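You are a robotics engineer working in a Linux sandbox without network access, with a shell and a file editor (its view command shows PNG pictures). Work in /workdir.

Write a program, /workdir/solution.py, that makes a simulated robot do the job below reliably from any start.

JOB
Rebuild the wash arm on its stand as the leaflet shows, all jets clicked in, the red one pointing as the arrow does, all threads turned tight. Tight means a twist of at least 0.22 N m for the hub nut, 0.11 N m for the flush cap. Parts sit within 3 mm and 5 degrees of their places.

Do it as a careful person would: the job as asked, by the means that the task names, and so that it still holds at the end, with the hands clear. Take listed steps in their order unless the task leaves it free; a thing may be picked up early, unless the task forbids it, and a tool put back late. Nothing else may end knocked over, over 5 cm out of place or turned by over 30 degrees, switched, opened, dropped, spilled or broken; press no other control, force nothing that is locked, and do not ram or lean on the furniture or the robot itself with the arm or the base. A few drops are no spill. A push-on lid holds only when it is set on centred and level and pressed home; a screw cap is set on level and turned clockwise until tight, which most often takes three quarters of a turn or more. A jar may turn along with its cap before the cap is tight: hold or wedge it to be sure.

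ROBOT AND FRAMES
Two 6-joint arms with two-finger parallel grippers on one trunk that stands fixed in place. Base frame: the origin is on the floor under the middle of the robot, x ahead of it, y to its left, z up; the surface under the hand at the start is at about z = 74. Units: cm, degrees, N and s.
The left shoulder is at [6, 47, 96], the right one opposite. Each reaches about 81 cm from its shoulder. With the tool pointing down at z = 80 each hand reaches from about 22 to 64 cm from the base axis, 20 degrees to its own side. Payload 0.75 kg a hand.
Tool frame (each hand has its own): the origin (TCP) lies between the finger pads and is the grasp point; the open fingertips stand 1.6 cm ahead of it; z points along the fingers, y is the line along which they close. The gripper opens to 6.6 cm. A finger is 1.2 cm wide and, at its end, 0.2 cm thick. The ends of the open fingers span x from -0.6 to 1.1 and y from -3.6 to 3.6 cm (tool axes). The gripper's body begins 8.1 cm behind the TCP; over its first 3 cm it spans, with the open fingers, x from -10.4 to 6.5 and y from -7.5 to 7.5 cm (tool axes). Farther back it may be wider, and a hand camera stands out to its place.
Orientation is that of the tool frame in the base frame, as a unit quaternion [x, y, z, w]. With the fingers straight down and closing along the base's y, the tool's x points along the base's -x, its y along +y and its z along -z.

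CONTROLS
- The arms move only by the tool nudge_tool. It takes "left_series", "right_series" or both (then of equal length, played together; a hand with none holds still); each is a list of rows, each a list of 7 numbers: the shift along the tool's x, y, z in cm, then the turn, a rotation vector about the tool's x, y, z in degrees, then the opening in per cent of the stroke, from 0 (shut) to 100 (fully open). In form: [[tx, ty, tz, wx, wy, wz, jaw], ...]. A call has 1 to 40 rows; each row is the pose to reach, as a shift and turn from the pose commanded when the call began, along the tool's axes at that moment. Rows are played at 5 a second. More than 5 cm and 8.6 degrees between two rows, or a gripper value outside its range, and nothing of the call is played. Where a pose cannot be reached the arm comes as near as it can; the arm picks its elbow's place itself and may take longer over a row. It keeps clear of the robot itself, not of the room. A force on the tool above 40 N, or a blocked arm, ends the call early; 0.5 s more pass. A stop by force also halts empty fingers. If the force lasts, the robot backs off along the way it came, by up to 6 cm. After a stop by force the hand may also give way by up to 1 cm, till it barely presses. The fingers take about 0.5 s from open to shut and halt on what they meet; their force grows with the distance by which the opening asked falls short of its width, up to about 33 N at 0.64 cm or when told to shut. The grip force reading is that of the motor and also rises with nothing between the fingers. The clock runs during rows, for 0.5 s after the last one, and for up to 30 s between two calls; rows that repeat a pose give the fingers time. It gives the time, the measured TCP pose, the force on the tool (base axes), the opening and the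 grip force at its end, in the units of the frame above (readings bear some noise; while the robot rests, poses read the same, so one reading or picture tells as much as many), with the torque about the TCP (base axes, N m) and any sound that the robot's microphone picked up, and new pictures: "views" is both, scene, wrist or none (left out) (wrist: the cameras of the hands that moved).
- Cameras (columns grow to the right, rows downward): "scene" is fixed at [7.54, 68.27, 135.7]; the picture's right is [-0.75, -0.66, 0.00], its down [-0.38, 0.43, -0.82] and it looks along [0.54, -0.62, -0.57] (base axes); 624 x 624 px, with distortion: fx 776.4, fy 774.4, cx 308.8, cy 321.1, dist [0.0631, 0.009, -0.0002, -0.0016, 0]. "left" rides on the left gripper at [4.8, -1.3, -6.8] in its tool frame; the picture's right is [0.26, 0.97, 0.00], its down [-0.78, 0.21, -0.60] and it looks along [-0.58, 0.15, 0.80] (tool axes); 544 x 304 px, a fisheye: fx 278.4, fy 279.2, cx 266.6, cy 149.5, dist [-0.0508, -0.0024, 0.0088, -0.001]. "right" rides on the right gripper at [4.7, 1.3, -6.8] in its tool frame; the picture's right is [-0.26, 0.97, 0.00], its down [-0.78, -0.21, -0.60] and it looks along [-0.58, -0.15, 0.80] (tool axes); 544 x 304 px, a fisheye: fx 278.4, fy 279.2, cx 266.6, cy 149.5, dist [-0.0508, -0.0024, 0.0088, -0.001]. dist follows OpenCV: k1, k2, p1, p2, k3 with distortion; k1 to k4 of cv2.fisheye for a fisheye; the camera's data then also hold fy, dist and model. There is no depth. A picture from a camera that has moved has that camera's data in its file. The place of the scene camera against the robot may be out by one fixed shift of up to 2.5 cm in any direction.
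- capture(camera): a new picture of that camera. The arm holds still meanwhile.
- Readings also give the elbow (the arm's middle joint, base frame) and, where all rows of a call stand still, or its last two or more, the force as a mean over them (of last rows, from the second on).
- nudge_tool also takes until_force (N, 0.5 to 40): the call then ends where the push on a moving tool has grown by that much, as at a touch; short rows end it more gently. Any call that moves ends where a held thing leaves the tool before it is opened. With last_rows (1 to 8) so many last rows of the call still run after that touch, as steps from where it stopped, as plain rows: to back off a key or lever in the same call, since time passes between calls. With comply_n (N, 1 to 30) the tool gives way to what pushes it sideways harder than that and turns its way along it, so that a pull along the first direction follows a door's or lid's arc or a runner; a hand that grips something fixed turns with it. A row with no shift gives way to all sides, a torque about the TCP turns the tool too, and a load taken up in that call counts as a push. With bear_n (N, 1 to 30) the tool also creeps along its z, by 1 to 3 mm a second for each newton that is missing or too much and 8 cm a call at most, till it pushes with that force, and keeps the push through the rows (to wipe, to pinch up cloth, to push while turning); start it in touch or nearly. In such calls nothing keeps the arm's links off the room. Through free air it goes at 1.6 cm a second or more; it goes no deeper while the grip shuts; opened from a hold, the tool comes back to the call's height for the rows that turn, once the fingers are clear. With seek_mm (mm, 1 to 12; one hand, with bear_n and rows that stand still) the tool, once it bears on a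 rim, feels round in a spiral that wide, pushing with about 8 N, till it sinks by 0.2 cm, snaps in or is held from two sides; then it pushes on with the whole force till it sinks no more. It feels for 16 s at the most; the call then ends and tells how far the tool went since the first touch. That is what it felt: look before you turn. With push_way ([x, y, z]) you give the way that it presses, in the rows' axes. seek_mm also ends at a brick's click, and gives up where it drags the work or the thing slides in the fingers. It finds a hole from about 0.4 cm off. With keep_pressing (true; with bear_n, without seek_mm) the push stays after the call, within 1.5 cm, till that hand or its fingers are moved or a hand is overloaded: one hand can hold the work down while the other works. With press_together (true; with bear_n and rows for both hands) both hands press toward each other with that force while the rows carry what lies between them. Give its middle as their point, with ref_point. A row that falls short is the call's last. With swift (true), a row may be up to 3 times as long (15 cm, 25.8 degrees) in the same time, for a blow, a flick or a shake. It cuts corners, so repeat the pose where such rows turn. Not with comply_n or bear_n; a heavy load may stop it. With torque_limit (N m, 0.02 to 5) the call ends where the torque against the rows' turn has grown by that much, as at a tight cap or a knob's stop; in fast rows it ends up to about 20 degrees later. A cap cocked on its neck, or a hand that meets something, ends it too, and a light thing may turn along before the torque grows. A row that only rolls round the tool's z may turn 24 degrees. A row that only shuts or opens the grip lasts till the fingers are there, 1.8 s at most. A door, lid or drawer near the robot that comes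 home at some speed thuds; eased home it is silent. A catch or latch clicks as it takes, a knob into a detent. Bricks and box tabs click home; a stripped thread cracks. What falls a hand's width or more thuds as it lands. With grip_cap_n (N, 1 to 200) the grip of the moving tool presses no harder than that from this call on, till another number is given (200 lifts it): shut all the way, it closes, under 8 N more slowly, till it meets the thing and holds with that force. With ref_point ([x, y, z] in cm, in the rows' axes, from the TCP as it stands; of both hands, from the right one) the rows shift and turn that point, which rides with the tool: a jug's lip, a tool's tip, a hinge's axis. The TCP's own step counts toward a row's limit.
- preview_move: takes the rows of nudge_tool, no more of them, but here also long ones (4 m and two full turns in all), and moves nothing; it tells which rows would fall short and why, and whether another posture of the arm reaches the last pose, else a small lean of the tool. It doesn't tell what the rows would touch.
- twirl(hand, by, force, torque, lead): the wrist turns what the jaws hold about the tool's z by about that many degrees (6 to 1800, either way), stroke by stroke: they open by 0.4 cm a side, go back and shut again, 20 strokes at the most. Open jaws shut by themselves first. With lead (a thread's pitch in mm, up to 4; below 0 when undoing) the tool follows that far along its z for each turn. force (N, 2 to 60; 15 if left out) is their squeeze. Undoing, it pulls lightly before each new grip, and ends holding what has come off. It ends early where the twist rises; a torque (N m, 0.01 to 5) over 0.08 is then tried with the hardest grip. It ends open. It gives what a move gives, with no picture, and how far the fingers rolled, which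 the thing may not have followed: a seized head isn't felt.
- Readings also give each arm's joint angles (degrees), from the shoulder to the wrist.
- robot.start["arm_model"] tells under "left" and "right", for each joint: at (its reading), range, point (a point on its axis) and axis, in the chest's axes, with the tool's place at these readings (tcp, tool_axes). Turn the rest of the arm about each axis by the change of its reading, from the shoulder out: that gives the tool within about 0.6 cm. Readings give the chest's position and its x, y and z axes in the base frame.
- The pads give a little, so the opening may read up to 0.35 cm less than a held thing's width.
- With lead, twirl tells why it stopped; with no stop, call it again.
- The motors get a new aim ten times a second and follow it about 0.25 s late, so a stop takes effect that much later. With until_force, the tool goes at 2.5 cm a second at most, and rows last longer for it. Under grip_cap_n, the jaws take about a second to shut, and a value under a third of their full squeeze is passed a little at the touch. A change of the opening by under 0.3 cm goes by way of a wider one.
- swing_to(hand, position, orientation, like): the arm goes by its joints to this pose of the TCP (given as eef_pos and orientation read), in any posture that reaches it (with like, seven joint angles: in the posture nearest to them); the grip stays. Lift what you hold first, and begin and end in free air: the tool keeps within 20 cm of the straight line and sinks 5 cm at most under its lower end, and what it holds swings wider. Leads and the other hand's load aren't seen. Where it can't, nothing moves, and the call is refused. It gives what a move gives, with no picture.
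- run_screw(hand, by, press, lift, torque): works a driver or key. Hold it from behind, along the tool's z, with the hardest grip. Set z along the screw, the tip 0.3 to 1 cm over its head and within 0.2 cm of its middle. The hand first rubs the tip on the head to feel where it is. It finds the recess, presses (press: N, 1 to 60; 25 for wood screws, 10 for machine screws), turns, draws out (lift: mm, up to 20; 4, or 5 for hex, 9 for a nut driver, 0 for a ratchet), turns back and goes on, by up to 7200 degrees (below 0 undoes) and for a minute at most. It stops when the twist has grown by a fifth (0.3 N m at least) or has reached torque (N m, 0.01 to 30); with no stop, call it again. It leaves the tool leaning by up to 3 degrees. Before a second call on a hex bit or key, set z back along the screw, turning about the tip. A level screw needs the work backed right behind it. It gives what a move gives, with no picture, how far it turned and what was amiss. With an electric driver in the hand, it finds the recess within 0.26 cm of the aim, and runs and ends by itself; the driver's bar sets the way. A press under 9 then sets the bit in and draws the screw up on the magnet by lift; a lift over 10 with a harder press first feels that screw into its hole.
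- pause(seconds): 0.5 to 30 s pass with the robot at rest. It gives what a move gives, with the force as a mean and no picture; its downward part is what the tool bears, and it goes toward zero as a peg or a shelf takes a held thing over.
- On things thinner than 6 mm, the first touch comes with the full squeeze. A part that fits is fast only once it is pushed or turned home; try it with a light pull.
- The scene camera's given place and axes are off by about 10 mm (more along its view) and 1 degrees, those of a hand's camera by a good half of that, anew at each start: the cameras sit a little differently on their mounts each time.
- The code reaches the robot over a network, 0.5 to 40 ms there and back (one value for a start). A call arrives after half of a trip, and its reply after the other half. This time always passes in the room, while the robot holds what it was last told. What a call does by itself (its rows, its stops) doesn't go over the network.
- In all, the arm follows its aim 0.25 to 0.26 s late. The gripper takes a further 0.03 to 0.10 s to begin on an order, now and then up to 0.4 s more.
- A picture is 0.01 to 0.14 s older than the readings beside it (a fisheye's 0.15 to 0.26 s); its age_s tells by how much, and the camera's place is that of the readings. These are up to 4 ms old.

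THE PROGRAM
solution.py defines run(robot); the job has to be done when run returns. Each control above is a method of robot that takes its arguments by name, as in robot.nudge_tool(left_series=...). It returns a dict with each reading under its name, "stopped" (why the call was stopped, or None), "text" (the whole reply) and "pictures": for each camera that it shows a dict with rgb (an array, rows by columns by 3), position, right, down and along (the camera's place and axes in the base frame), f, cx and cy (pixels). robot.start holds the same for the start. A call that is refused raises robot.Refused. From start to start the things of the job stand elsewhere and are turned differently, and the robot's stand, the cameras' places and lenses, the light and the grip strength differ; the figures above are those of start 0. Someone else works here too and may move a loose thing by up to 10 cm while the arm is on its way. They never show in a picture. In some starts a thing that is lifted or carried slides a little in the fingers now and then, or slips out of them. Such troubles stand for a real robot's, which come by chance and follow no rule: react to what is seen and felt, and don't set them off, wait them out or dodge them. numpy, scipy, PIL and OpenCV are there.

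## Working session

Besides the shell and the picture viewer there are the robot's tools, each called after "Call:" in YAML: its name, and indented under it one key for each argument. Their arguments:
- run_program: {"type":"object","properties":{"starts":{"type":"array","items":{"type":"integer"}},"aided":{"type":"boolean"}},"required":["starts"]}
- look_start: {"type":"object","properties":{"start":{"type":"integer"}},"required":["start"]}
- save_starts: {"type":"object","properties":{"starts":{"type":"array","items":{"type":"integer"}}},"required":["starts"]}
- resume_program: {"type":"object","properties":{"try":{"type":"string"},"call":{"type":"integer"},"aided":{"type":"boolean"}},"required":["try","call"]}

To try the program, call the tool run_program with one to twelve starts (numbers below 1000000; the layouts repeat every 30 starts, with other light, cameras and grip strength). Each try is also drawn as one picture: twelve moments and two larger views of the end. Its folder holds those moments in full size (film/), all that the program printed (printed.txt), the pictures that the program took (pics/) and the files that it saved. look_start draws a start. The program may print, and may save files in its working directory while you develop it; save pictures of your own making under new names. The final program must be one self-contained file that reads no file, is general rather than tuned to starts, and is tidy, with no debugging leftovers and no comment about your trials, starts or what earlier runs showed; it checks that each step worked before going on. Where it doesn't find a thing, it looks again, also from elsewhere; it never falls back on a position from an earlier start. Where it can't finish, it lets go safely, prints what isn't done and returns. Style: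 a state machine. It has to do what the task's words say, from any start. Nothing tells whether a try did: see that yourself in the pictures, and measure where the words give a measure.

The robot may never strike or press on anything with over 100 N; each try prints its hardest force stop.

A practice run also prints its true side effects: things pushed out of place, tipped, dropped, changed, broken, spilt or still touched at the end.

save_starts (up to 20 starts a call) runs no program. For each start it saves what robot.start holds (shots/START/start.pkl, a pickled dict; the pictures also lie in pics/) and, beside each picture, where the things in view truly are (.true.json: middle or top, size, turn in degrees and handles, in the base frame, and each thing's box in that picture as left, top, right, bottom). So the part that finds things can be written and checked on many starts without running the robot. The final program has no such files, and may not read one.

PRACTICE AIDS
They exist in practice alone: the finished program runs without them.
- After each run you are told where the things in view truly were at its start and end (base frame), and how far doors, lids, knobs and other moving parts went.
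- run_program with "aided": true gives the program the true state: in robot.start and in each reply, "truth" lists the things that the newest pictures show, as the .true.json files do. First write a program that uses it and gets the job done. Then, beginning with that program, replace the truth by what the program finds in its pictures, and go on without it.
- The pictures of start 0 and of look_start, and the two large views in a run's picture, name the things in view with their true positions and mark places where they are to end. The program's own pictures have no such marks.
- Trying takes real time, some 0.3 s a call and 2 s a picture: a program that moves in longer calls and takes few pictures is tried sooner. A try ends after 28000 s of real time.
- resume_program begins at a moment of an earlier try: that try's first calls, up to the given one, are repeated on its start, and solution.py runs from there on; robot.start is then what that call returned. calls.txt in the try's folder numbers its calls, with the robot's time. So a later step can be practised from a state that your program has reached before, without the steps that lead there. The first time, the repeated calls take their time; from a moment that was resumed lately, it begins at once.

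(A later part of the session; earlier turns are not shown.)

```bash
cd /workdir && cat src/f_find.py
```

```text
# ---------------------------------------------------------------- finding things

COUNTER = np.array([[21.0, -64.0], [83.0, 60.0]])


class Chart:
    """A grid over a part of the counter, on to which pictures are laid as seen from above."""

    def __init__(self, area, cell):
        self.low, self.cell = area[0], cell
        self.size = tuple(int(n) for n in (area[1] - area[0]) / cell)
        self.xy = (np.stack(np.meshgrid(*map(np.arange, self.size)), -1) * cell + self.low).astype(np.float32)

    def lay(self, view, image, height):
        """The image as it lies on a level plane, and how much the view counts in each cell."""
        points = np.dstack([self.xy, np.full(self.xy.shape[:2], height, np.float32)])
        inside = (points - view.eye.p.astype(np.float32)) @ view.eye.R.astype(np.float32)
        pixels = view.lens.pixels(inside)
        steepness = (view.eye.p[2] - height) / np.linalg.norm(inside, axis=2)
        return sample(image, pixels), (within(view.free, pixels) * ramp(steepness, 0.45, 0.8)).astype(np.float32)

    def raised(self, image, view, height, other):
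        """A view's map of one level plane, carried over to another."""
        scale = (view.eye.p[2] - other) / (view.eye.p[2] - height)
        foot = (view.eye.p[:2] - self.low) / self.cell
        return cv2.warpAffine(image, np.c_[np.eye(2) * scale, foot * (1 - scale)], self.size)

    def peaks(self, views, heights, respond, apart, least, count):
        """The places in space where the views agree best that there is what respond looks for."""
        level, sums = float(np.mean(heights)), np.zeros((len(heights), *self.xy.shape[:2], 2), np.float32)
        for view in views:
            response = np.dstack(respond(view, level)).astype(np.float32)
            sums += [self.raised(response, view, level, height) for height in heights]
        scores = sums[..., 0] / (sums[..., 1] + 0.5)
        height = heights[scores.argmax(0)]
        return [np.r_[self.xy[cell], height[cell]] for cell in self.summits(scores.max(0), apart, least)[:count]]

    def summits(self, score, apart, least):
        """The cells where a score is highest, best first."""
        cells = np.argwhere((score == ndimage.maximum_filter(score, int(2 * apart / self.cell))) & (score > least))
        return sorted(map(tuple, cells), key=lambda cell: -score[cell])

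    def grain(self, view, height):
        """The direction of the edges in a view, as a unit vector at twice their angle, and its weight."""
        image, weight = self.lay(view, view.rgb, height)
        image = cv2.GaussianBlur(np.sqrt(image), (0, 0), 0.7)
        gx, gy = cv2.Sobel(image, -1, 1, 0), cv2.Sobel(image, -1, 0, 1)
        scale = weight / ((gx * gx + gy * gy).sum(2) + 6.0)
        return (gx * gx - gy * gy).sum(2) * scale, 2 * (gx * gy).sum(2) * scale, weight

    def stencil(self, reach):
        steps = np.arange(-int(reach / self.cell), int(reach / self.cell) + 1) * self.cell
        return np.meshgrid(steps, steps)

    def rings(self, *radii):
        """Looks for level circles of these radii round one centre."""
        x, y = self.stencil(max(radii) + 0.4)
        r = np.hypot(x, y) + 1e-9
        band = sum(np.exp(-0.5 * ((r - radius) / 0.09) ** 2) / radius for radius in radii)
        stencils = [band / band.sum() * factor for factor in ((x * x - y * y) / r ** 2, 2 * x * y / r ** 2, 1)]

        def respond(view, height):
            a, b, weight = (cv2.filter2D(image, -1, s) for image, s in zip(self.grain(view, height), stencils))
            return a + b, weight
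        return respond

    def patch(self, kind):
        """Looks for a patch of a part's colour."""
        def respond(view, height):
            mask, weight = self.lay(view, view.mask(kind.colour), height)
            near, far = ([cv2.GaussianBlur(image, (0, 0), size / self.cell) for image in (mask * weight, weight)]
                         for size in (0.35 + 0.3 * kind.radius, 1.0 + kind.radius))
            return near[0] - far[0] * near[1] / (far[1] + 0.01), near[1]
        return respond


def around(point, reach):
    return np.clip([point[:2] - reach, point[:2] + reach], *COUNTER)


def overlap(thing, views):
    """How well a part's silhouette covers the patch of its colour, from 0 to 1."""
    both, either = 0.0, 60.0
    for view in views:
        if thing.shows_in(view):
            hulls = [view.pixels(thing.pose.place(hull)) for shape in thing.kind.shapes for hull in shape.hulls]
            scale = view.lens.f[0] / norm(thing.middle - view.eye.p)
            low = np.maximum(np.vstack(hulls).min(0) - scale, 0).astype(int)
            high = (np.vstack(hulls).max(0) + scale).astype(int)
            mask, free = (image[low[1]:high[1], low[0]:high[0]] for image in (view.mask(thing.kind.colour), view.free))
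            shape = np.zeros(mask.shape, np.uint8)
            for hull in hulls:
                fill_hull(shape, hull - low)
            both += (mask * shape * free).sum() * 150 / scale ** 2
            either += (np.maximum(mask * grow(shape, round(0.4 * scale)), shape) * free).sum() * 150 / scale ** 2
    return both / either


def placed(kind, point, local, R, spread=LOOSE):
    """A thing with its own point local at the given point."""
    return Thing(kind, Pose(point - R @ local, R), spread)


def best_of(things, score, count=1):
    for thing in things:
        thing.score = score(thing)
    return sorted(things, key=lambda thing: -thing.score)[:count]


def merit(thing, views, scene):
    """How well a thing's pose explains the pictures; one that sinks into the counter counts less."""
    score = support(thing, views, scene)
    if thing.kind.colour and thing.kind in PARTS:
        score = (score + overlap(thing, views)) / 2
    return score - 0.2 * max(0.0, TABLE - 0.2 - thing.cloud[:, 2].min())


def likeliest(tries, views, scene):
    """The best of some poses of a part, or its standing upright on the counter or a board."""
    best = best_of(tries, lambda thing: merit(thing, views, scene))[0]
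    for level in TABLE + np.array([0, BOARD_TOP]):
        if abs(best.middle[2] - best.kind.middle[2] - level) < 0.35:
            yaw = max(tries, key=lambda thing: thing.score + (thing.axis[2] > 0.9)).pose.yaw
            upright = fit(Thing(best.kind, flat(*best.middle[:2], yaw, level), LEVEL), views, (3, 2, 1.5), scene)
            upright.score = merit(upright, views, scene) + 0.03
            best = max(best, upright, key=lambda thing: thing.score)
    return best


def hollow(thing, end, views):
    """Above 0 where the views show a dark hole in a part's top (end 1) or underside (-1), below 0 where it is plain."""
    points = thing.pose.place(np.r_[circle(8) * 0.3, circle(8) * 1.0] + thing.kind.middle * (1 + end))
    evidence = 0.0
    for view in views:
        facing = -end * thing.axis @ view.rays(view.pixels(points[0]))
        if facing > 0.25 and view.sees(points).all():
            levels = sample(view.rgb, view.pixels(points)[None])[0].mean(1)
            evidence += facing * (0.72 - np.percentile(levels[:8], 25) / (np.median(levels[8:]) + 1))
    return evidence


def part_at(kind, middle, views, scene):
    """The pose of a coloured part that explains the pictures best: upright, upside down or lying."""
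    spins = [turn(Z * spin) for spin in range(0, 360, 45 if kind is DRIVE_JET else 360)]
    leans = [np.eye(3)] + [turn(X * 180)] * (kind in (JET, DRIVE_JET))
    leans += [turn(axis * (20 if kind is WASHER else 90)) for axis in circle(8)]
    tries = [placed(kind, middle, kind.middle, lean @ spin) for lean in leans for spin in spins]
    tries = best_of(tries, lambda thing: overlap(thing, views) + 0.05 * (thing.axis[2] > 0.99), 7 + len(spins))
    tries = [fit(thing, views, (7, 4, 2.5), scene, by_colour=True) for thing in tries]
    tries = [fit(thing, views, (2.5, 1.5), scene) for thing in best_of(tries, lambda t: overlap(t, views), 5)]
    best = likeliest(tries, views, scene)
    if kind in (CAP, NUT) and hollow(best, 1, views) > hollow(best, -1, views) + 0.1:
        score, best = best.score, placed(kind, best.middle, kind.middle, best.pose.R @ turn(X * 180))
        fit(best, views, (2.5, 1.5), scene).score = score
    return best


def taken(point, scene):
    """Whether a known thing, other than a board, is at this place."""
    return any(thing.kind not in BOARDS and cKDTree(thing.cloud).query(point)[0] < min(0.95, 0.7 * thing.kind.radius)
               or thing.kind in PARTS and norm(thing.middle - point) < thing.kind.radius for thing in scene)


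def find_parts(kind, views, area, scene, count):
    chart = Chart(area, 0.2)
    middles = chart.peaks(views, TABLE + np.arange(0.4, 3.7, 0.4), chart.patch(kind), 1.1 * kind.radius, 0.2, 12)
    return [part_at(kind, middle, views, scene) for middle in [m for m in middles if not taken(m, scene)][:count + 2]]


def find_bushes(views, area, scene):
    """Finds the bush by the circles of its top end and of its flange."""
    chart, tries = Chart(area, 0.12), []
    for radii, z in (((0.48, 0.78), BUSH.height), ((1.58,), 0.82)):
        for point in chart.peaks(views, TABLE + z + np.array([0, 0.35, 0.7]), chart.rings(*radii), 1.5, 0.2, 14):
            if not taken(point, scene):
                leans = [np.eye(3)] + [turn(22 * axis) for axis in circle(8)]
                tries += best_of([placed(BUSH, point, Z * z, R) for R in leans], lambda t: support(t, views, scene), 2)
    tries = best_of(tries, lambda thing: thing.score, 6)
    return [likeliest([fit(thing, views, (5, 3, 2, 1.5), scene)], views, scene) for thing in tries]


def find_wash_arms(views, area, scene):
    chart, found = Chart(area, 0.15), []
    for hub in chart.peaks(views, TABLE + np.arange(2.8, 5.7, 0.4), chart.rings(0.83, 2.17), 2.0, 0.15, 4):
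        poses = [placed(WASH_ARM, hub, Z * HUB_TOP, turn(Z * yaw) @ turn(Y * pitch)).pose
                 for yaw in np.arange(0, 360, 1.5) for pitch in (-6, -3, 0, 3, 6)]
        arrows = np.array([pose.place(ARROW) for pose in poses])[:, None] + np.r_[circle(6) * 0.25, [0 * Z]]
        redness = sum(sample(view.mask("red"), view.pixels(arrows)) * view.sees(arrows) for view in views).mean(1)
        if redness.max() > 0.15:
            pose = poses[redness.argmax()]
            found += [fit(placed(WASH_ARM, hub, Z * HUB_TOP, pose.R @ turn(X * roll)), views, (6, 4, 2.5, 1.5), scene)
                      for roll in (-10, 0, 10)]
    return found


def find_slabs(kind, views, area, scene):
    """Finds the stand or a board by the rectangle of its top face."""
    chart, (length, width, top) = Chart(area, 0.3), kind.shapes[0].corners[1]
    if kind.colour:
        laid = [chart.lay(view, view.mask(kind.colour), TABLE + top) for view in views]
        laid = [((2 * mask - 1) * weight, weight) for mask, weight in laid]
    else:
        laid = [chart.grain(view, TABLE + top) for view in views]
    *maps, weight = np.sum(laid, 0)
    maps = [image / (weight + 0.5) for image in maps]
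    x, y = chart.stencil(math.hypot(length, width) + 2)
    yaws, scores = np.arange(0, 180, 3.0), []
    for c, s in zip(np.cos(np.radians(yaws)), np.sin(np.radians(yaws))):
        u, v = abs(x * c + y * s) - length, abs(y * c - x * s) - width
        beyond = np.maximum(u, v)
        if kind.colour:
            stencils = [(beyond < 0) * 1.0 - 0.5 * ((beyond > 0) & (beyond < 2))]
        else:
            band = np.exp(-0.5 * (beyond / 0.35) ** 2) * np.sign(u - v)
            stencils = [band * (c * c - s * s), band * 2 * c * s]
        scores.append(sum(cv2.filter2D(image, -1, stencil, borderType=cv2.BORDER_CONSTANT)
                          for image, stencil in zip(maps, stencils)))
    best, yaw = np.max(scores, 0), yaws[np.argmax(scores, 0)]
    return [fit(Thing(kind, flat(*chart.xy[cell], yaw[cell] + half), LEVEL), views, (6, 4, 2.5), scene)
            for cell in chart.summits(best, 4.0, 0.0)[:1 if kind.colour else 6] for half in (0, 180)]


def find(kind, views, area=COUNTER, scene=(), count=1):
    """Up to count things of a kind that the views show within an area, apart from those of the scene."""
    if kind in PARTS and kind.colour:
        found, least = find_parts(kind, views, area, scene, count), 0.55
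    elif kind is BUSH:
        found, least = find_bushes(views, area, scene), 0.48
    else:
        found = find_wash_arms(views, area, scene) if kind is WASH_ARM else find_slabs(kind, views, area, scene)
        found, least = best_of(found, lambda thing: support(thing, views, scene)), 0.4 if kind is WASH_ARM else 0.2
    kept = []
    for thing in sorted(found, key=lambda thing: -thing.score):
        if thing.score > least and (kind not in PARTS or not taken(thing.middle, [*scene, *kept])):
            kept.append(thing)
    return kept[:count]


INVENTORY = {STAND: 1, ARM_BOARD: 1, JET_BOARD: 1, WASH_ARM: 1, NUT: 1, WASHER: 1, CAP: 2, JET: 5, DRIVE_JET: 1, BUSH: 1}


def take_stock(views):
    """Calibrates the arms from the pictures of the survey, and gives the things that they show."""
    for arm in dict.fromkeys(view.arm for view in views):
        calibrate_mount(arm, [view for view in views if view.arm is arm])
    calibrate_roughly(views)
    slabs = [Thing(Kind(kind.name, kind.colour, kind.shapes[0]), thing.pose, LEVEL)
             for kind in (STAND, ARM_BOARD) for thing in find_slabs(kind, views, COUNTER, ())[:1]]
    calibrate(slabs, views, (20, 14, 10, 7, 5), by_colour=True)
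    things = []
    for kind, count in INVENTORY.items():
        things += find(kind, views, COUNTER, things, count)
        if kind is JET_BOARD:
            calibrate(things, views, (5, 3, 2))
    calibrate(things, views, (2.5, 1.5, 1.5))
    return things
```

```bash
cd /workdir && cat src/g_plan.py
```

```text
# ---------------------------------------------------------------- planning

# A part's place in the stand's frame: the height of its underside there, and where it first meets its guide.
Seat = namedtuple("Seat", "kind carrier x height entry")
DECK, SPINDLE_TIP = 6.05, 9.35
SEATS = [Seat(BUSH, STAND, 0, 3.36, SPINDLE_TIP),
         Seat(WASH_ARM, STAND, 0, 4.18, SPINDLE_TIP),
         Seat(WASHER, STAND, 0, 7.05, SPINDLE_TIP),
         Seat(NUT, STAND, 0, 7.85, SPINDLE_TIP),
         *[Seat(CAP, WASH_ARM, x, DECK, 7.65) for x in (-STUD_X, STUD_X)],
         *[Seat(JET, WASH_ARM, x, 5.3, DECK) for x in HOLE_X[:-1]],
         Seat(DRIVE_JET, WASH_ARM, HOLE_X[-1], 5.3, DECK)]

# How a thing is gripped: heights on its axis, best first; how far the fingertips pass that point; its radius
# there; how far the hand may lean from its axis while fitting it; and the tilt from which it rights itself.
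Grip = namedtuple("Grip", "heights beyond radius lean rights")
GRIPS = {JET: Grip((1.45, 1.25, 1.7), 0.3, 0.77, 15, 0), DRIVE_JET: Grip((1.45, 1.2, 1.7, 0.9), 0.3, 0.77, 15, 0),
         CAP: Grip((1.1, 1.5), 0.5, 1.31, 0, 22), NUT: Grip((1.0, 1.4), 0.5, 1.62, 0, 30),
         WASHER: Grip((0.4, 0.5, 0.6), 0.2, 1.52, 20, 30), BUSH: Grip((1.8, 2.2), 0.5, 0.78, 5, 35),
         WASH_ARM: Grip((1.6, 2.2, 2.65), 0.6, 2.17, 35, 0), STAND: Grip((2.3, 2.6), 0.6, 1.96, 0, 0)}
LEANS = np.r_[0:41:5, 42.5, 45:81:5, 90, 105, 120, 130, 135, 137.5]
UPRIGHT_REACH, ROLL_RANGE, LEAST_GAP = 57.5, 150.0, 0.15

# A thread's pitch, and the twist to which it is tightened: the job's figure, plus friction and a margin.
Thread = namedtuple("Thread", "pitch twist")
THREADS = {NUT: Thread(0.15, 0.42), CAP: Thread(0.15, 0.28)}

# The gripper's body and the camera's housing, as boxes in the tool's frame.
HAND_BOXES = np.array([[(-10.4, -7.5, -20.0), (6.5, 7.5, -8.1)], [(2.5, -3.8, -9.0), (6.4, 3.8, -5.5)],
                       [(2.5, -3.8, -9.0), (7.8, 3.8, -7.2)]])
HAND_CORNERS = np.array([(box[i, 0], box[j, 1], box[k, 2]) for box in HAND_BOXES for i, j, k in np.ndindex(2, 2, 2)])

# lean is the angle between the fingers and the thing's axis; held is the thing's pose in the tool's frame.
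Grasp = namedtuple("Grasp", "arm tool held opening lean cost")


def lean_of(tool):
    return angle_between(tool.R[:, 2], -Z)


def over_counter(tool, opening):
    """How far the hand stays over the counter; the fingertips may all but touch it."""
    tips = np.vstack([finger_corners(opening, sign, FINGER[:, 0]).reshape(-1, 3) for sign in (1, -1)])
    return min(tool.place(tips)[:, 2].min() - TABLE + 0.33, tool.place(HAND_CORNERS)[:, 2].min() - TABLE - 0.3)


def clearance(tool, narrow, wide, points):
    """How far the hand stays from the points and the counter while its jaws are between two openings."""
    gap = over_counter(tool, wide)
    points = tool.local(points[abs(points[:, :2] - tool.p[:2]).max(1) < 20])
    if len(points):
        x, y, behind = points[:, 0], abs(points[:, 1]), FINGERTIP - points[:, 2]
        x0, x1, y0, y1 = (np.interp(behind, FINGER[:, 0], FINGER[:, k]) for k in range(1, 5))
        fingers = np.max([x0 - x, x - x1, narrow / 2 + y0 - y, y - wide / 2 - y1, -behind], 0)
        body = min(np.maximum(low - points, points - high).max(1).min() for low, high in HAND_BOXES)
        gap = min(gap, (fingers - 0.04 * np.maximum(behind, 0)).min(), body - 0.4)
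    return gap


def clearance_from_above(tool, narrow, wide, points):
    gap = clearance(tool, narrow, wide, points)
    if gap < LEAST_GAP:
        return gap
    return min(gap, *[clearance(tool + way_out(tool) * rise, narrow, wide, points) for rise in (1, 2.5, 5)])


def strain(arm, tool, rise):
    """What speaks against working at this pose and up to rise above it; infinite where the arm can't."""
    leeway = min(arm.leeway(tool), arm.leeway(tool + Z * rise) + 1.5)
    corners = tool.place(HAND_CORNERS)
    from_trunk = min(corners[:, 0].min() - 10, tool.place(-HAND * Z)[0] - 17)
    if leeway < 1.5 or from_trunk < 0:
        return math.inf
    toward_leaflet = (corners[:, 0] - 66 - 0.5 * (corners[:, 2] - TABLE)).max()
    return (0.7 * max(0.0, 10 - leeway) + 6 * max(0.0, 4 - leeway) + 2 * max(0.0, 4 - from_trunk)
            + 3 * max(0.0, toward_leaflet))


def crowding(gap):
    return math.inf if gap < LEAST_GAP else 25 * max(0.0, 0.4 - gap) + 2 * max(0.0, 1.5 - gap)


def cloud_of(things):
    return np.vstack([thing.cloud for thing in things] + [np.zeros((0, 3))])


def grasps(arm, thing, others, leans, spins=range(0, 360, 10)):
    """The ways in which an arm can grip a thing with the given leans, best first."""
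    grip, ideas = GRIPS[thing.kind], []
    for lean in leans:
        for spin in spins:
            R = thing.pose.R @ turn(Z * spin) @ turn(Y * lean) @ DOWN
            if -R[2, 2] > 0.6 and abs(R[2, 1]) < 0.55:
                for rank, height in enumerate(grip.heights):
                    tool = Pose(thing.pose.place(Z * height) - R @ [PAD_MIDDLE, 0, FINGERTIP - grip.beyond], R)
                    cost = 0.25 * lean_of(tool) + 25 * abs(R[2, 1]) + 4 * rank + strain(arm, tool, 3.5)
                    if cost == math.inf:
                        break
                    ideas.append((cost, tool, lean, height))
    points, ready = cloud_of(others if ideas else []), []
    beyond = np.hypot(*thing.kind.cloud[:, :2].T) - grip.radius
    own = thing.cloud[(beyond > 0.15) | (beyond < -1.3)]
    for cost, tool, lean, height in sorted(ideas, key=lambda idea: idea[0]):
        while ready and ready[0].cost <= cost:
            yield ready.pop(0)
        for play in (0.85, 0.45):
            opening = 2 * (grip.radius + play)
            extra = crowding(clearance_from_above(tool, 2 * grip.radius, opening + 0.2, np.r_[points, own]))
            if extra < math.inf:
                grasp = Grasp(arm, tool, tool.inverse() @ thing.pose, opening, lean, cost + extra + 10 * (0.85 - play))
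                ready = sorted(ready + [grasp], key=lambda g: g.cost)
                break
    yield from ready


def set_down(arm, kind, held, poses, others, rise, extra=lambda tool: 0.0):
    """The best tool pose that puts a held thing at one of these poses, with its cost."""
    tools = [pose @ held.inverse() for pose in poses]
    ideas = sorted([(strain(arm, tool, rise) + extra(tool), k) for k, tool in enumerate(tools)])
    best, points, width = (math.inf, None), cloud_of(others), 2 * GRIPS[kind].radius
    for cost, k in ideas:
        if cost >= best[0]:
            break
        short = np.clip(0.2 - over_counter(tools[k], width + 1.0), 0, 0.5)
        cost += 40 * short + crowding(clearance_from_above(tools[k] + Z * short, width, width + 1.0, points))
        best = min(best, (cost, tools[k]), key=lambda option: option[0])
    return best


def seat_poses(seat, stand):
    """The poses that the leaflet allows a part on its seat."""
    spins = {DRIVE_JET: [0], WASH_ARM: [0, 180]}.get(seat.kind, range(0, 360, 10))
    return [stand @ flat(seat.x, 0, spin, seat.height) for spin in spins]


def swept(arm, start, goal):
    """Tool poses on the shortest turn between two poses; None where the arm can't follow them."""
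    rotation = turn_of(goal.R @ start.R.T)
    steps = 1 + int(max(norm(rotation) / 20, norm(goal.p - start.p) / 8))
    path = [arm.reachable(Pose(start.p + (goal.p - start.p) * t, turn(rotation * t) @ start.R))
            for t in np.arange(steps + 1) / steps]
    jumps = np.diff([backward(arm.side, tool) for tool in path], axis=0)
    return path if min(map(arm.leeway, path)) > 0 and abs(jumps).max() < 70 else None


def fitting(arm, seat, stand, held, others, start):
    """The best tool pose in which a held part sits on its seat, with its cost."""
    rise = seat.entry - seat.height + 3.5

    def extra(tool):
        if seat.kind is WASH_ARM and swept(arm, start + Z * 10, tool + Z * 10) is None:
            return math.inf
        roll = backward(arm.side, tool)[5]
        return 0.1 * abs(roll + ROLL_RANGE) if seat.kind in THREADS else 0.02 * abs(roll - backward(arm.side, start)[5])
    return set_down(arm, seat.kind, held, seat_poses(seat, stand), others, rise, extra)


def plan_fit(arms, thing, seat, stand, others):
    """A grasp that takes a part straight to its seat, or None."""
    most, best = GRIPS[thing.kind].lean, (math.inf, None)
    place = stand.place([seat.x, 0, 0])
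    for arm in arms:
        for size in LEANS[LEANS <= most]:
            if arm.distance(place) < 60 + 20 * math.sin(math.radians(size)) and size < best[0]:
                for grasp in itertools.islice(grasps(arm, thing, others, {size, -size}), 24):
                    if size + grasp.cost >= best[0]:
                        break
                    cost = size + grasp.cost + fitting(arm, seat, stand, grasp.held, others, grasp.tool)[0]
                    best = min(best, (cost, grasp), key=lambda option: option[0])
    return best[1]


def free_spots(arms, taken_points, near, farther=0.0):
    """Bare places on the counter that one of these arms reaches upright, best first."""
    grid = np.stack(np.meshgrid(np.arange(25, 60, 1.5), np.arange(-57, 57, 1.5)), -1).reshape(-1, 2)
    gap = cKDTree(taken_points[:, :2]).query(grid)[0]
    reach = np.min([np.linalg.norm(grid - shoulder(arm.side)[:2], axis=1) for arm in arms], 0)
    cost = -np.minimum(gap, 7) + 0.3 * np.maximum(reach - 50, 0) + 0.06 * np.linalg.norm(grid - near[:2], axis=1)
    spots = []
    for k in np.argsort(cost):
        if gap[k] > 3.5 and 32 < reach[k] < UPRIGHT_REACH + farther and all(norm(grid[k] - spot) > 4 for spot in spots):
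            spots.append(grid[k])
    return spots


def on_counter(kind, R):
    """The pose of a part with these axes that touches the counter under its middle, at the origin."""
    return Pose(-(R @ kind.middle) * [1, 1, 0] - Z * (kind.cloud @ R[2]).min(), R)


def beds(arms, kind, spots, others):
    """Spots with headings at which a part that lies on its side can be gripped so as to stand it up, best first."""
    lying, headings, found = on_counter(kind, turn(Y * 90) @ turn(Z * 20)), range(0, 360, 12), []
    for spot in spots:
        costs = np.full((2, len(headings)), math.inf)
        for (way, (lean, spin)), (k, yaw), arm in itertools.product(enumerate(((-50, -20), (42.5, 160))),
                                                                    enumerate(headings), arms):
            if arm.distance(np.r_[spot, 0]) < 70:
                for grasp in itertools.islice(grasps(arm, Thing(kind, flat(*spot, yaw) @ lying), others, [lean], [spin]), 1):
                    costs[way, k] = min(costs[way, k], grasp.cost)
        costs = np.minimum(costs, 80)
        costs = (2 * costs + np.roll(costs, 1, 1) + np.roll(costs, -1, 1)).min(0) / 4
        found += [(costs[k], (*spot, headings[k])) for k in np.argsort(costs)[:3] if costs[k] < 60]
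    return [bed for _, bed in sorted(found)]


def resting(kind, held, spot):
    """The poses in which a held part can be left at a spot: upright, or on its side if the spot has a heading."""
    if len(spot) == 2:
        pointing = held.R[2]
        lean = angle_between(pointing, -Z)
        R = turn(turn_of(swing(pointing, -Z)) * np.clip(lean - 35, 0, GRIPS[kind].rights) / max(lean, 1.0))
        return [flat(*spot, yaw) @ on_counter(kind, R) for yaw in range(0, 360, 20)]
    across = np.cross(held.R[:, 2], Y)
    R = swing(held.R.T @ (across * -np.sign(across[2] + 1e-9) / norm(across)), Z)
    return [flat(*spot[:2], spot[2] - heading(R[:, 2])) @ on_counter(kind, R)]


def stowing(arm, kind, held, spots, others):
    """The best pose in which to leave a held part at one of the spots, with its cost."""
    best, rank = (math.inf, None), 0.0
    for spot in spots:
        poses = resting(kind, held, spot)
        lean = lean_of(poses[0] @ held.inverse())
        if lean > 55 or rank > min(8, best[0] - 0.3 * lean):
            break
        if arm.distance(poses[0].p) < 59.5 + 20 * math.sin(math.radians(lean)):
            cost, tool = set_down(arm, kind, held, poses, others, 3.5)
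            if cost + rank + 0.3 * lean < best[0]:
                best = cost + rank + 0.3 * lean, tool @ held
            rank += 1.0 if len(spot) == 2 else 0.25
    return best


def plan_rest(arms, thing, spots, others):
    """A grasp by which a part can be left at one of the spots, or None."""
    best, upright = (math.inf, None), all(len(spot) == 2 for spot in spots)
    sizes = LEANS[LEANS <= 50 + GRIPS[thing.kind].rights] if upright else LEANS[LEANS >= 40]
    for arm, size, sign in itertools.product(arms, sizes, (1, -1)):
        for grasp in itertools.islice(grasps(arm, thing, others, [sign * size]), 2 if size or sign > 0 else 0):
            if grasp.cost < best[0]:
                cost = grasp.cost + stowing(arm, thing.kind, grasp.held, spots, others)[0]
                best = min(best, (cost, grasp), key=lambda option: option[0])
    return best[1]


def viewpoint(arm, point, azimuth, distance, points):
    """A tool pose from which the camera looks at a point from about that side, or None."""
    ray = -camera_mount(arm.side).p
    ideas = []
    for aside, pitch, farther in itertools.product((0, -20, 20, -40, 40), (0, -12, 12, 25), (0, 4, 8)):
        R = downward(azimuth + aside, pitch)
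        tool = Pose(point - R @ ray * ((distance + farther) / norm(ray) - 1), R)
        ideas.append((abs(aside) / 4 + abs(pitch) / 3 + farther + strain(arm, tool, 0), tool))
    return next((tool for cost, tool in sorted(ideas, key=lambda idea: idea[0])
                 if cost < math.inf and clearance_from_above(tool, 0, STROKE, points) > 2), None)


def footprint(pose, length, width):
    """Points that cover a rectangle on the counter."""
    x, y = np.meshgrid(*[np.linspace(-half, half, 2 + int(half)) for half in (length, width)])
    return pose.place(np.c_[x.ravel(), y.ravel(), 0 * x.ravel()])


def plan_drag(arms, stand, seats, things):
    """The shift of the stand that brings the seats within reach, and the ground that it needs for that."""
    shifts = np.array(list(itertools.product(range(-32, 9), range(-20, 21), [0])), float)
    cost = 0.4 * np.linalg.norm(shifts, axis=1)
    for seat in seats:
        places = stand.pose.place([seat.x, 0, 0]) + shifts
        beyond = [np.linalg.norm((places - shoulder(arm.side))[:, :2], axis=1) - UPRIGHT_REACH for arm in arms]
        parts = [thing.middle for thing in things if thing.kind is seat.kind]
        own = beyond[np.argmin([sum(map(arm.distance, parts)) for arm in arms])]
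        nearest, give = np.min(beyond, 0), 18 * math.sin(math.radians(GRIPS[seat.kind].lean))
        by_other = np.where(nearest > give / 2, 500 if seat is seats[0] else 100, 500 if seat.kind is WASH_ARM else 8)
        cost += np.where(own < give, 0.7 * np.maximum(own + 1.5, 0), by_other + np.maximum(nearest + 1.5, 0))
    plate, bar = footprint(stand.pose, 11, 4.5), footprint(stand.pose, 16, 1.6)
    cost += 1000 * (plate[:, 0].min() + shifts[:, 0] < COUNTER[0, 0])
    fixed = cKDTree(np.r_[cloud_of([thing for thing in things if thing.kind not in PARTS])[:, :2], [(0, 0)]])
    least_gap = min(1.5, fixed.query(plate[:, :2])[0].min() - 0.2)
    best = (math.inf, None, None)
    for k in np.argsort(cost):
        if cost[k] >= best[0]:
            break
        total, ground = cost[k], bar + shifts[k]
        if shifts[k].any():
            path = np.vstack([plate + shifts[k] * t for t in np.linspace(0, 1, 2 + int(norm(shifts[k]) / 1.5))])
            gap = fixed.query(path[:, :2], distance_upper_bound=3)[0].min()
            total, ground = total + 3 + (2000 if gap < least_gap else 3 * max(0.0, 2.5 - gap)), np.r_[ground, path]
        best = min(best, (total + 8 * len(in_the_way(things, ground)), shifts[k], ground), key=lambda option: option[0])
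    return best[1:]


def plan_haul(arms, stand, grip_on, shift, others):
    """A grasp by which the stand can be drawn along the shift, or as much of it as can be; or None."""
    points = cloud_of([thing for thing in others if abs(stand.pose.local(thing.middle)[1]) > 2])
    for share in (1.0, 0.7, 0.4):
        best = (math.inf, None)
        for arm, size in itertools.product(arms, LEANS[LEANS <= 45]):
            for grasp in itertools.islice(grasps(arm, grip_on, others, {size, -size}), 6):
                if grasp.cost < best[0]:
                    path = [grasp.tool + shift * t for t in np.linspace(0, share, 6)[1:]]
                    cost = grasp.cost + max(strain(arm, tool, 3.5) + crowding(clearance(tool, 0, STROKE, points) - 0.5)
                                            for tool in path)
                    best = min(best, (cost, grasp), key=lambda option: option[0])
        if best[1]:
            return best[1], shift * share
    return None, shift


def in_the_way(things, ground):
    return [thing for thing in things
            if thing.kind in PARTS and np.hypot(*(ground - thing.middle)[:, :2].T).min() < 2.0 + thing.kind.radius]
```

```bash
cd /workdir && sed -n 1,290p src/h_job.py
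```

```text
# ---------------------------------------------------------------- the job

# Poses of the left hand's survey, mirrored for the right: x, y, z, yaw, pitch, roll and the opening.
# The last two, with the fingers half shut, serve the calibration.
SURVEY = [(43, 10, 97, -145, -10, -5, STROKE), (50, 22, 92, -90, -15, 0, STROKE), (56, 29, 94, -65, -10, -5, STROKE),
          (54, 23, 93, -60, -5, 0, STROKE), (30, 3, 94, -15, -15, 0, STROKE), (30, 32, 94, -15, -10, -5, STROKE),
          (56, 37, 94, 25, 0, 0, STROKE), (57, 39, 95, 55, -10, 0, STROKE), (53, 35, 94, 70, -15, 0, STROKE),
          (46, 32, 94, 135, -15, -5, STROKE), (44, 24, 88, 10, 12, 15, 2.5), (42, 18, 86, -50, 10, -15, 2.5)]
HOVER, PECK = 0.35, 0.6
MOST_SETBACKS = 6


class Job:
    """The state machine: each state is a method that gives the next state."""

    def __init__(self, robot):
        self.robot, self.arms = robot, [Arm(robot, side) for side in SIGN]
        self.things, self.doubted, self.fitted = [], set(), {}
        self.setbacks, self.moves = Counter(), Counter()
        self.arm, self.seat, self.ground = self.arms[0], SEATS[0], None
        self.part = self.grasp = self.held = self.origin = self.purpose = None
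        self.shift = self.spots = self.spin = None

    def run(self):
        state = self.survey
        while state:
            state = self.step(state)
        undone = [seat.kind.name for seat in SEATS if seat not in self.fitted]
        print("Not done: " + ", ".join(undone) if undone else "The wash arm is rebuilt.")

    def step(self, state):
        try:
            return state()
        except (Trouble, self.robot.Refused, np.linalg.LinAlgError) as trouble:
            print(f"{self.seat.kind.name}, {state.__name__}: {trouble}")
            self.setbacks.update([self.seat, self.part])
            return self.recover if self.setbacks[self.seat] <= MOST_SETBACKS + 3 else None

    # ---- what is known

    def known(self, kind):
        return [thing for thing in self.things if thing.kind is kind]

    def loose(self, *kinds):
        return [thing for thing in self.things if thing.kind in kinds and thing not in self.fitted.values()]

    def others(self, *things):
        return [thing for thing in self.things if thing not in things]

    @property
    def stand(self):
        return self.known(STAND)[0]

    def place(self, height=0.0):
        """The point at this height over the stand's foot on the axis of the present seat."""
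        return self.stand.pose.place([self.seat.x, 0, height])

    def move_stand(self, pose):
        """Takes the stand, with all that is fitted on it, to be at this pose."""
        self.stand.pose = pose
        for seat, part in self.fitted.items():
            part.pose = pose @ flat(seat.x, 0, 0, seat.height)

    def at_seat(self):
        """Whether the part was last known to be on its seat's axis."""
        return norm((self.part.pose.p - self.place())[:2]) < 0.5 and self.part.pose.p[2] > TABLE + 3

    # ---- looking

    def use(self, arm):
        """Makes room for an arm."""
        self.arm = arm
        for other in self.arms:
            if other is not arm:
                other.park()

    def tour(self, poses):
        views = []
        for arm in self.arms:
            self.use(arm)
            arm.travel(arm.reachable(arm.tool + Z * max(0.0, 93 - arm.tool.p[2])))
            s = SIGN[arm.side]
            for x, y, z, yaw, pitch, roll, opening in poses:
                arm.go(Pose((x, y * s, z), downward(yaw * s, pitch, roll * s)), opening=opening, step=4.0)
                arm.resync()
                views.append(arm.look())
        return views

    def inspect(self, point, distance, sides=(-45, 45)):
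        """Pictures of a place from several sides, by the nearer hand."""
        self.use(min(self.arms, key=lambda arm: arm.distance(point) - 8 * (arm is self.arm)))
        arm, views = self.arm, []
        for side in sides:
            tool = viewpoint(arm, point, arm.bearing(point) + side, distance, cloud_of(self.things))
            if tool:
                arm.travel(tool, STROKE)
                views.append(arm.look())
        return views

    def see_stand(self, views, slack):
        """Refits the stand, which may be off by slack, by the thing that carries the present seat."""
        carrier = self.known(self.seat.carrier)[0]
        self.move_stand(flat(*self.stand.pose.p[:2], self.stand.pose.yaw))
        before = carrier.pose
        carrier.expect((slack, slack, 0.1, 0.3, 0.3, 4 * slack), pivot=before.local(self.place(DECK)))
        score = refit(carrier, views, self.things)
        motion, carrier.pose = carrier.pose @ before.inverse(), before
        if score < 0.35:
            self.doubted.add(self.stand)
            raise Trouble("the stand isn't where it was")
        self.move_stand(motion @ self.stand.pose)

    def see_part(self, view):
        """Refits the loose part."""
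        part, before = self.part, self.part.pose
        tilt = 0.5 if before.tilt < 1 else 3.0
        part.expect((0.2, 0.2, 0.06, tilt, tilt, 1.0 if part.kind is WASH_ARM else 5.0))
        refit(part, [view], self.things)
        if merit(part, [view], self.things) < 0.4:
            part.pose = before
            raise Trouble(f"the {part.kind.name} isn't where it was")

    def see_on_seat(self, part, seat, views, heights):
        """Fits a part from these heights over its seat. Gives its pose in the seat's frame, if it shows there."""
        frame, tries = self.stand.pose @ flat(seat.x, 0, 0, seat.height), []
        for height in heights:
            guess = Thing(part.kind, frame + Z * height, (0.1, 0.1, 0.4, 1.5, 1.5, 1.0 if part.kind is WASH_ARM else 6.0))
            refit(guess, views, self.others(part))
            tries.append(guess)
        best = best_of(tries, lambda guess: merit(guess, views, self.others(part)))[0]
        return frame.inverse() @ best.pose if best.score > 0.35 else None

    def see_held(self, view):
        """Refits the part between the fingers, where it may have slid."""
        part = self.part
        part.pose = view.tool @ self.held
        spread = (0.2, 0.03, 0.12, 1.0, 4.0, 3.0 if part.kind in (DRIVE_JET, WASH_ARM) else 1.0)
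        part.expect(spread, view.tool.R, self.held.local([PAD_MIDDLE, 0, FINGERTIP - 0.5]))
        if refit(part, [view], ()) < 0.25:
            raise Trouble(f"the {part.kind.name} doesn't show between the fingers")
        self.held = view.tool.inverse() @ part.pose

    # ---- handling

    def grip(self):
        """Shuts the fingers on the part and checks that they have it."""
        self.arm.grip(0.0)
        if abs(self.arm.width + 0.1 - 2 * GRIPS[self.part.kind].radius) > 0.4:
            raise Trouble(f"the fingers have shut to {self.arm.width} cm on the {self.part.kind.name}")

    def release(self, play=0.5):
        self.arm.grip(2 * (GRIPS[self.part.kind].radius + play))
        self.held = None

    def reach_for(self, see):
        """Brings the open fingers round the thing to be gripped, looking on the way."""
        arm, part, grasp = self.arm, self.part, self.grasp

        def over(rise):
            tool = part.pose @ grasp.held.inverse()
            return tool + way_out(tool) * rise
        tips = grasp.tool.place([PAD_MIDDLE, 0, FINGERTIP])[2]
        rise = min(2.5, part.cloud[:, 2].max() - tips + 0.4)
        arm.travel(arm.reachable(over(rise + 4.5)), grasp.opening)
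        see(arm.look())
        arm.go(arm.reachable(over(rise + 1.5)))
        for attempt in range(4):
            arm.land(over(rise), 0.12, 3)
            if attempt < 2:
                see(arm.look())
            if attempt or norm((over(rise).p - arm.tool.p)[:2]) < 0.2:
                arm.sink(over(0))
                if (abs(arm.tool.local(over(0).p)) < (0.25, 0.35, 0.22)).all() or attempt == 3:
                    break
                arm.go(arm.reachable(over(rise + 0.5)), step=1.0)

    def carry(self, goal):
        """Takes the held part up, across and down to a tool pose; the wash arm is kept level."""
        arm = self.arm
        if self.part.kind is not WASH_ARM:
            return arm.travel(arm.reachable(goal))
        path = swept(arm, *[tool + Z * (TRAVEL_HEIGHT + 1 - tool.p[2]) for tool in (arm.tool, goal)])
        if path is None:
            raise Trouble("the wash arm can't be kept level on its way")
        arm.go(*path, arm.reachable(goal), step=2.0)
        arm.resync()

    def tool_at(self, height, aside=0 * Z):
        """The tool's pose that has the held part at this height over the present seat."""
        return self.stand.pose @ flat(self.seat.x, 0, self.spin, height) @ self.held.inverse() + aside

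    def height(self):
        return self.stand.pose.local(self.arm.tool.place(self.held.p))[2]

    # ---- states: finding things and deciding

    def survey(self):
        self.things = take_stock(self.tour(SURVEY))
        self.doubted = {thing for thing in self.loose(*PARTS) if thing.pose.tilt > 1}
        return self.choose

    def search(self):
        """Looks over the whole counter anew for all that isn't fitted."""
        views = self.tour(SURVEY[:-2])
        if not self.fitted:
            self.things = []
        elif self.stand in self.doubted:
            self.refind_stand(views, COUNTER)
        self.things, self.doubted = self.others(*self.loose(WASH_ARM, *PARTS)), set()
        for kind, count in INVENTORY.items():
            if len(self.known(kind)) < count:
                self.things += find(kind, views, COUNTER, self.things, count - len(self.known(kind)))
        if not (self.known(STAND) and self.loose(self.seat.kind)):
            raise Trouble(f"the stand or the {self.seat.kind.name} is nowhere to be seen")
        return self.choose

    def refind_stand(self, views, area):
        found = find(STAND, views, area, self.others(self.stand, *self.fitted.values()))
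        if found:
            pose = found[0].pose
            self.move_stand(pose @ flat(0, 0, 180 * (abs(wrap(pose.yaw - self.stand.pose.yaw)) > 90), 0))
            self.doubted.discard(self.stand)
        return found

    def look_again(self):
        """Looks for a thing in doubt from nearby, then from farther off."""
        thing = self.stand if self.stand in self.doubted else self.part
        for distance, reach, sides in ((17, 4, (-45, 45)), (26, 15, (-70, 0, 70)))[thing is self.stand:]:
            views, area = self.inspect(thing.middle, distance, sides), around(thing.middle, reach)
            if thing is self.stand:
                if self.refind_stand(views, area):
                    return self.choose
            elif views:
                if self.near_seat(views):
                    self.doubted.discard(thing)
                    return self.choose
                for found in find(thing.kind, views, area, self.others(thing)):
                    moved, thing.pose = norm(found.middle - thing.middle), found.pose
                    if distance < 20 or moved < 1:
                        self.doubted.discard(thing)
                    return self.choose
        return self.search

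    def near_seat(self, views):
        """Whether a part that was lost near its seat shows on it, at whatever height."""
        part, seat = self.part, self.seat
        if part.kind is not seat.kind or norm((part.pose.p - self.place())[:2]) > 3:
            return False
        off = self.see_on_seat(part, seat, views, np.arange(0, seat.entry - seat.height, 1.0))
        if off:
            part.pose = self.stand.pose @ flat(seat.x, 0, 0, seat.height) @ off
        return off is not None

    def choose(self):
        """Takes up the next step of the leaflet."""
        seats = [seat for seat in SEATS if seat not in self.fitted]
        if not seats:
            return self.review if self.setbacks[self.seat] <= MOST_SETBACKS else self.finish
        self.seat = seats[0]
        if self.setbacks[self.seat] > MOST_SETBACKS:
            return self.finish
        if not (self.known(STAND) and self.loose(self.seat.kind)):
            return self.search
        if self.stand in self.doubted:
            return self.look_again
        self.shift, self.ground = plan_drag(self.arms, self.stand, seats, self.loose(WASH_ARM, *BOARDS, *PARTS))
        reach = UPRIGHT_REACH + 1.5 + 12 * math.sin(math.radians(GRIPS[self.seat.kind].lean))
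        if (min(arm.distance(self.place()) for arm in self.arms) < reach
                and (self.fitted or self.moves[STAND] > 1 or norm(self.shift) < 3)):
            self.shift, self.ground = 0 * Z, footprint(self.stand.pose, 16, 1.6)
        blocking = in_the_way(self.loose(*PARTS), self.ground) if self.shift.any() or self.seat.kind is WASH_ARM else []
        if blocking:
            self.part = max(blocking, key=lambda thing: thing.axis[2])
            return self.look_again if self.unsure() else self.plan_clearing
        if self.shift.any():
            return self.drag
        self.part = min(self.loose(self.seat.kind), key=self.effort)
        return self.look_again if self.unsure() else self.plan_fitting

    def effort(self, part):
        """Parts that stand upright within reach of the seat's arm are taken first."""
        arm = min(self.arms, key=lambda arm: arm.distance(self.place()))
        return 0.3 * part.pose.tilt + max(arm.distance(part.middle), 50) + 20 * self.setbacks[part] - 60 * (part is self.part)

    def unsure(self):
        return self.part in self.doubted

    def plan_fitting(self):
```

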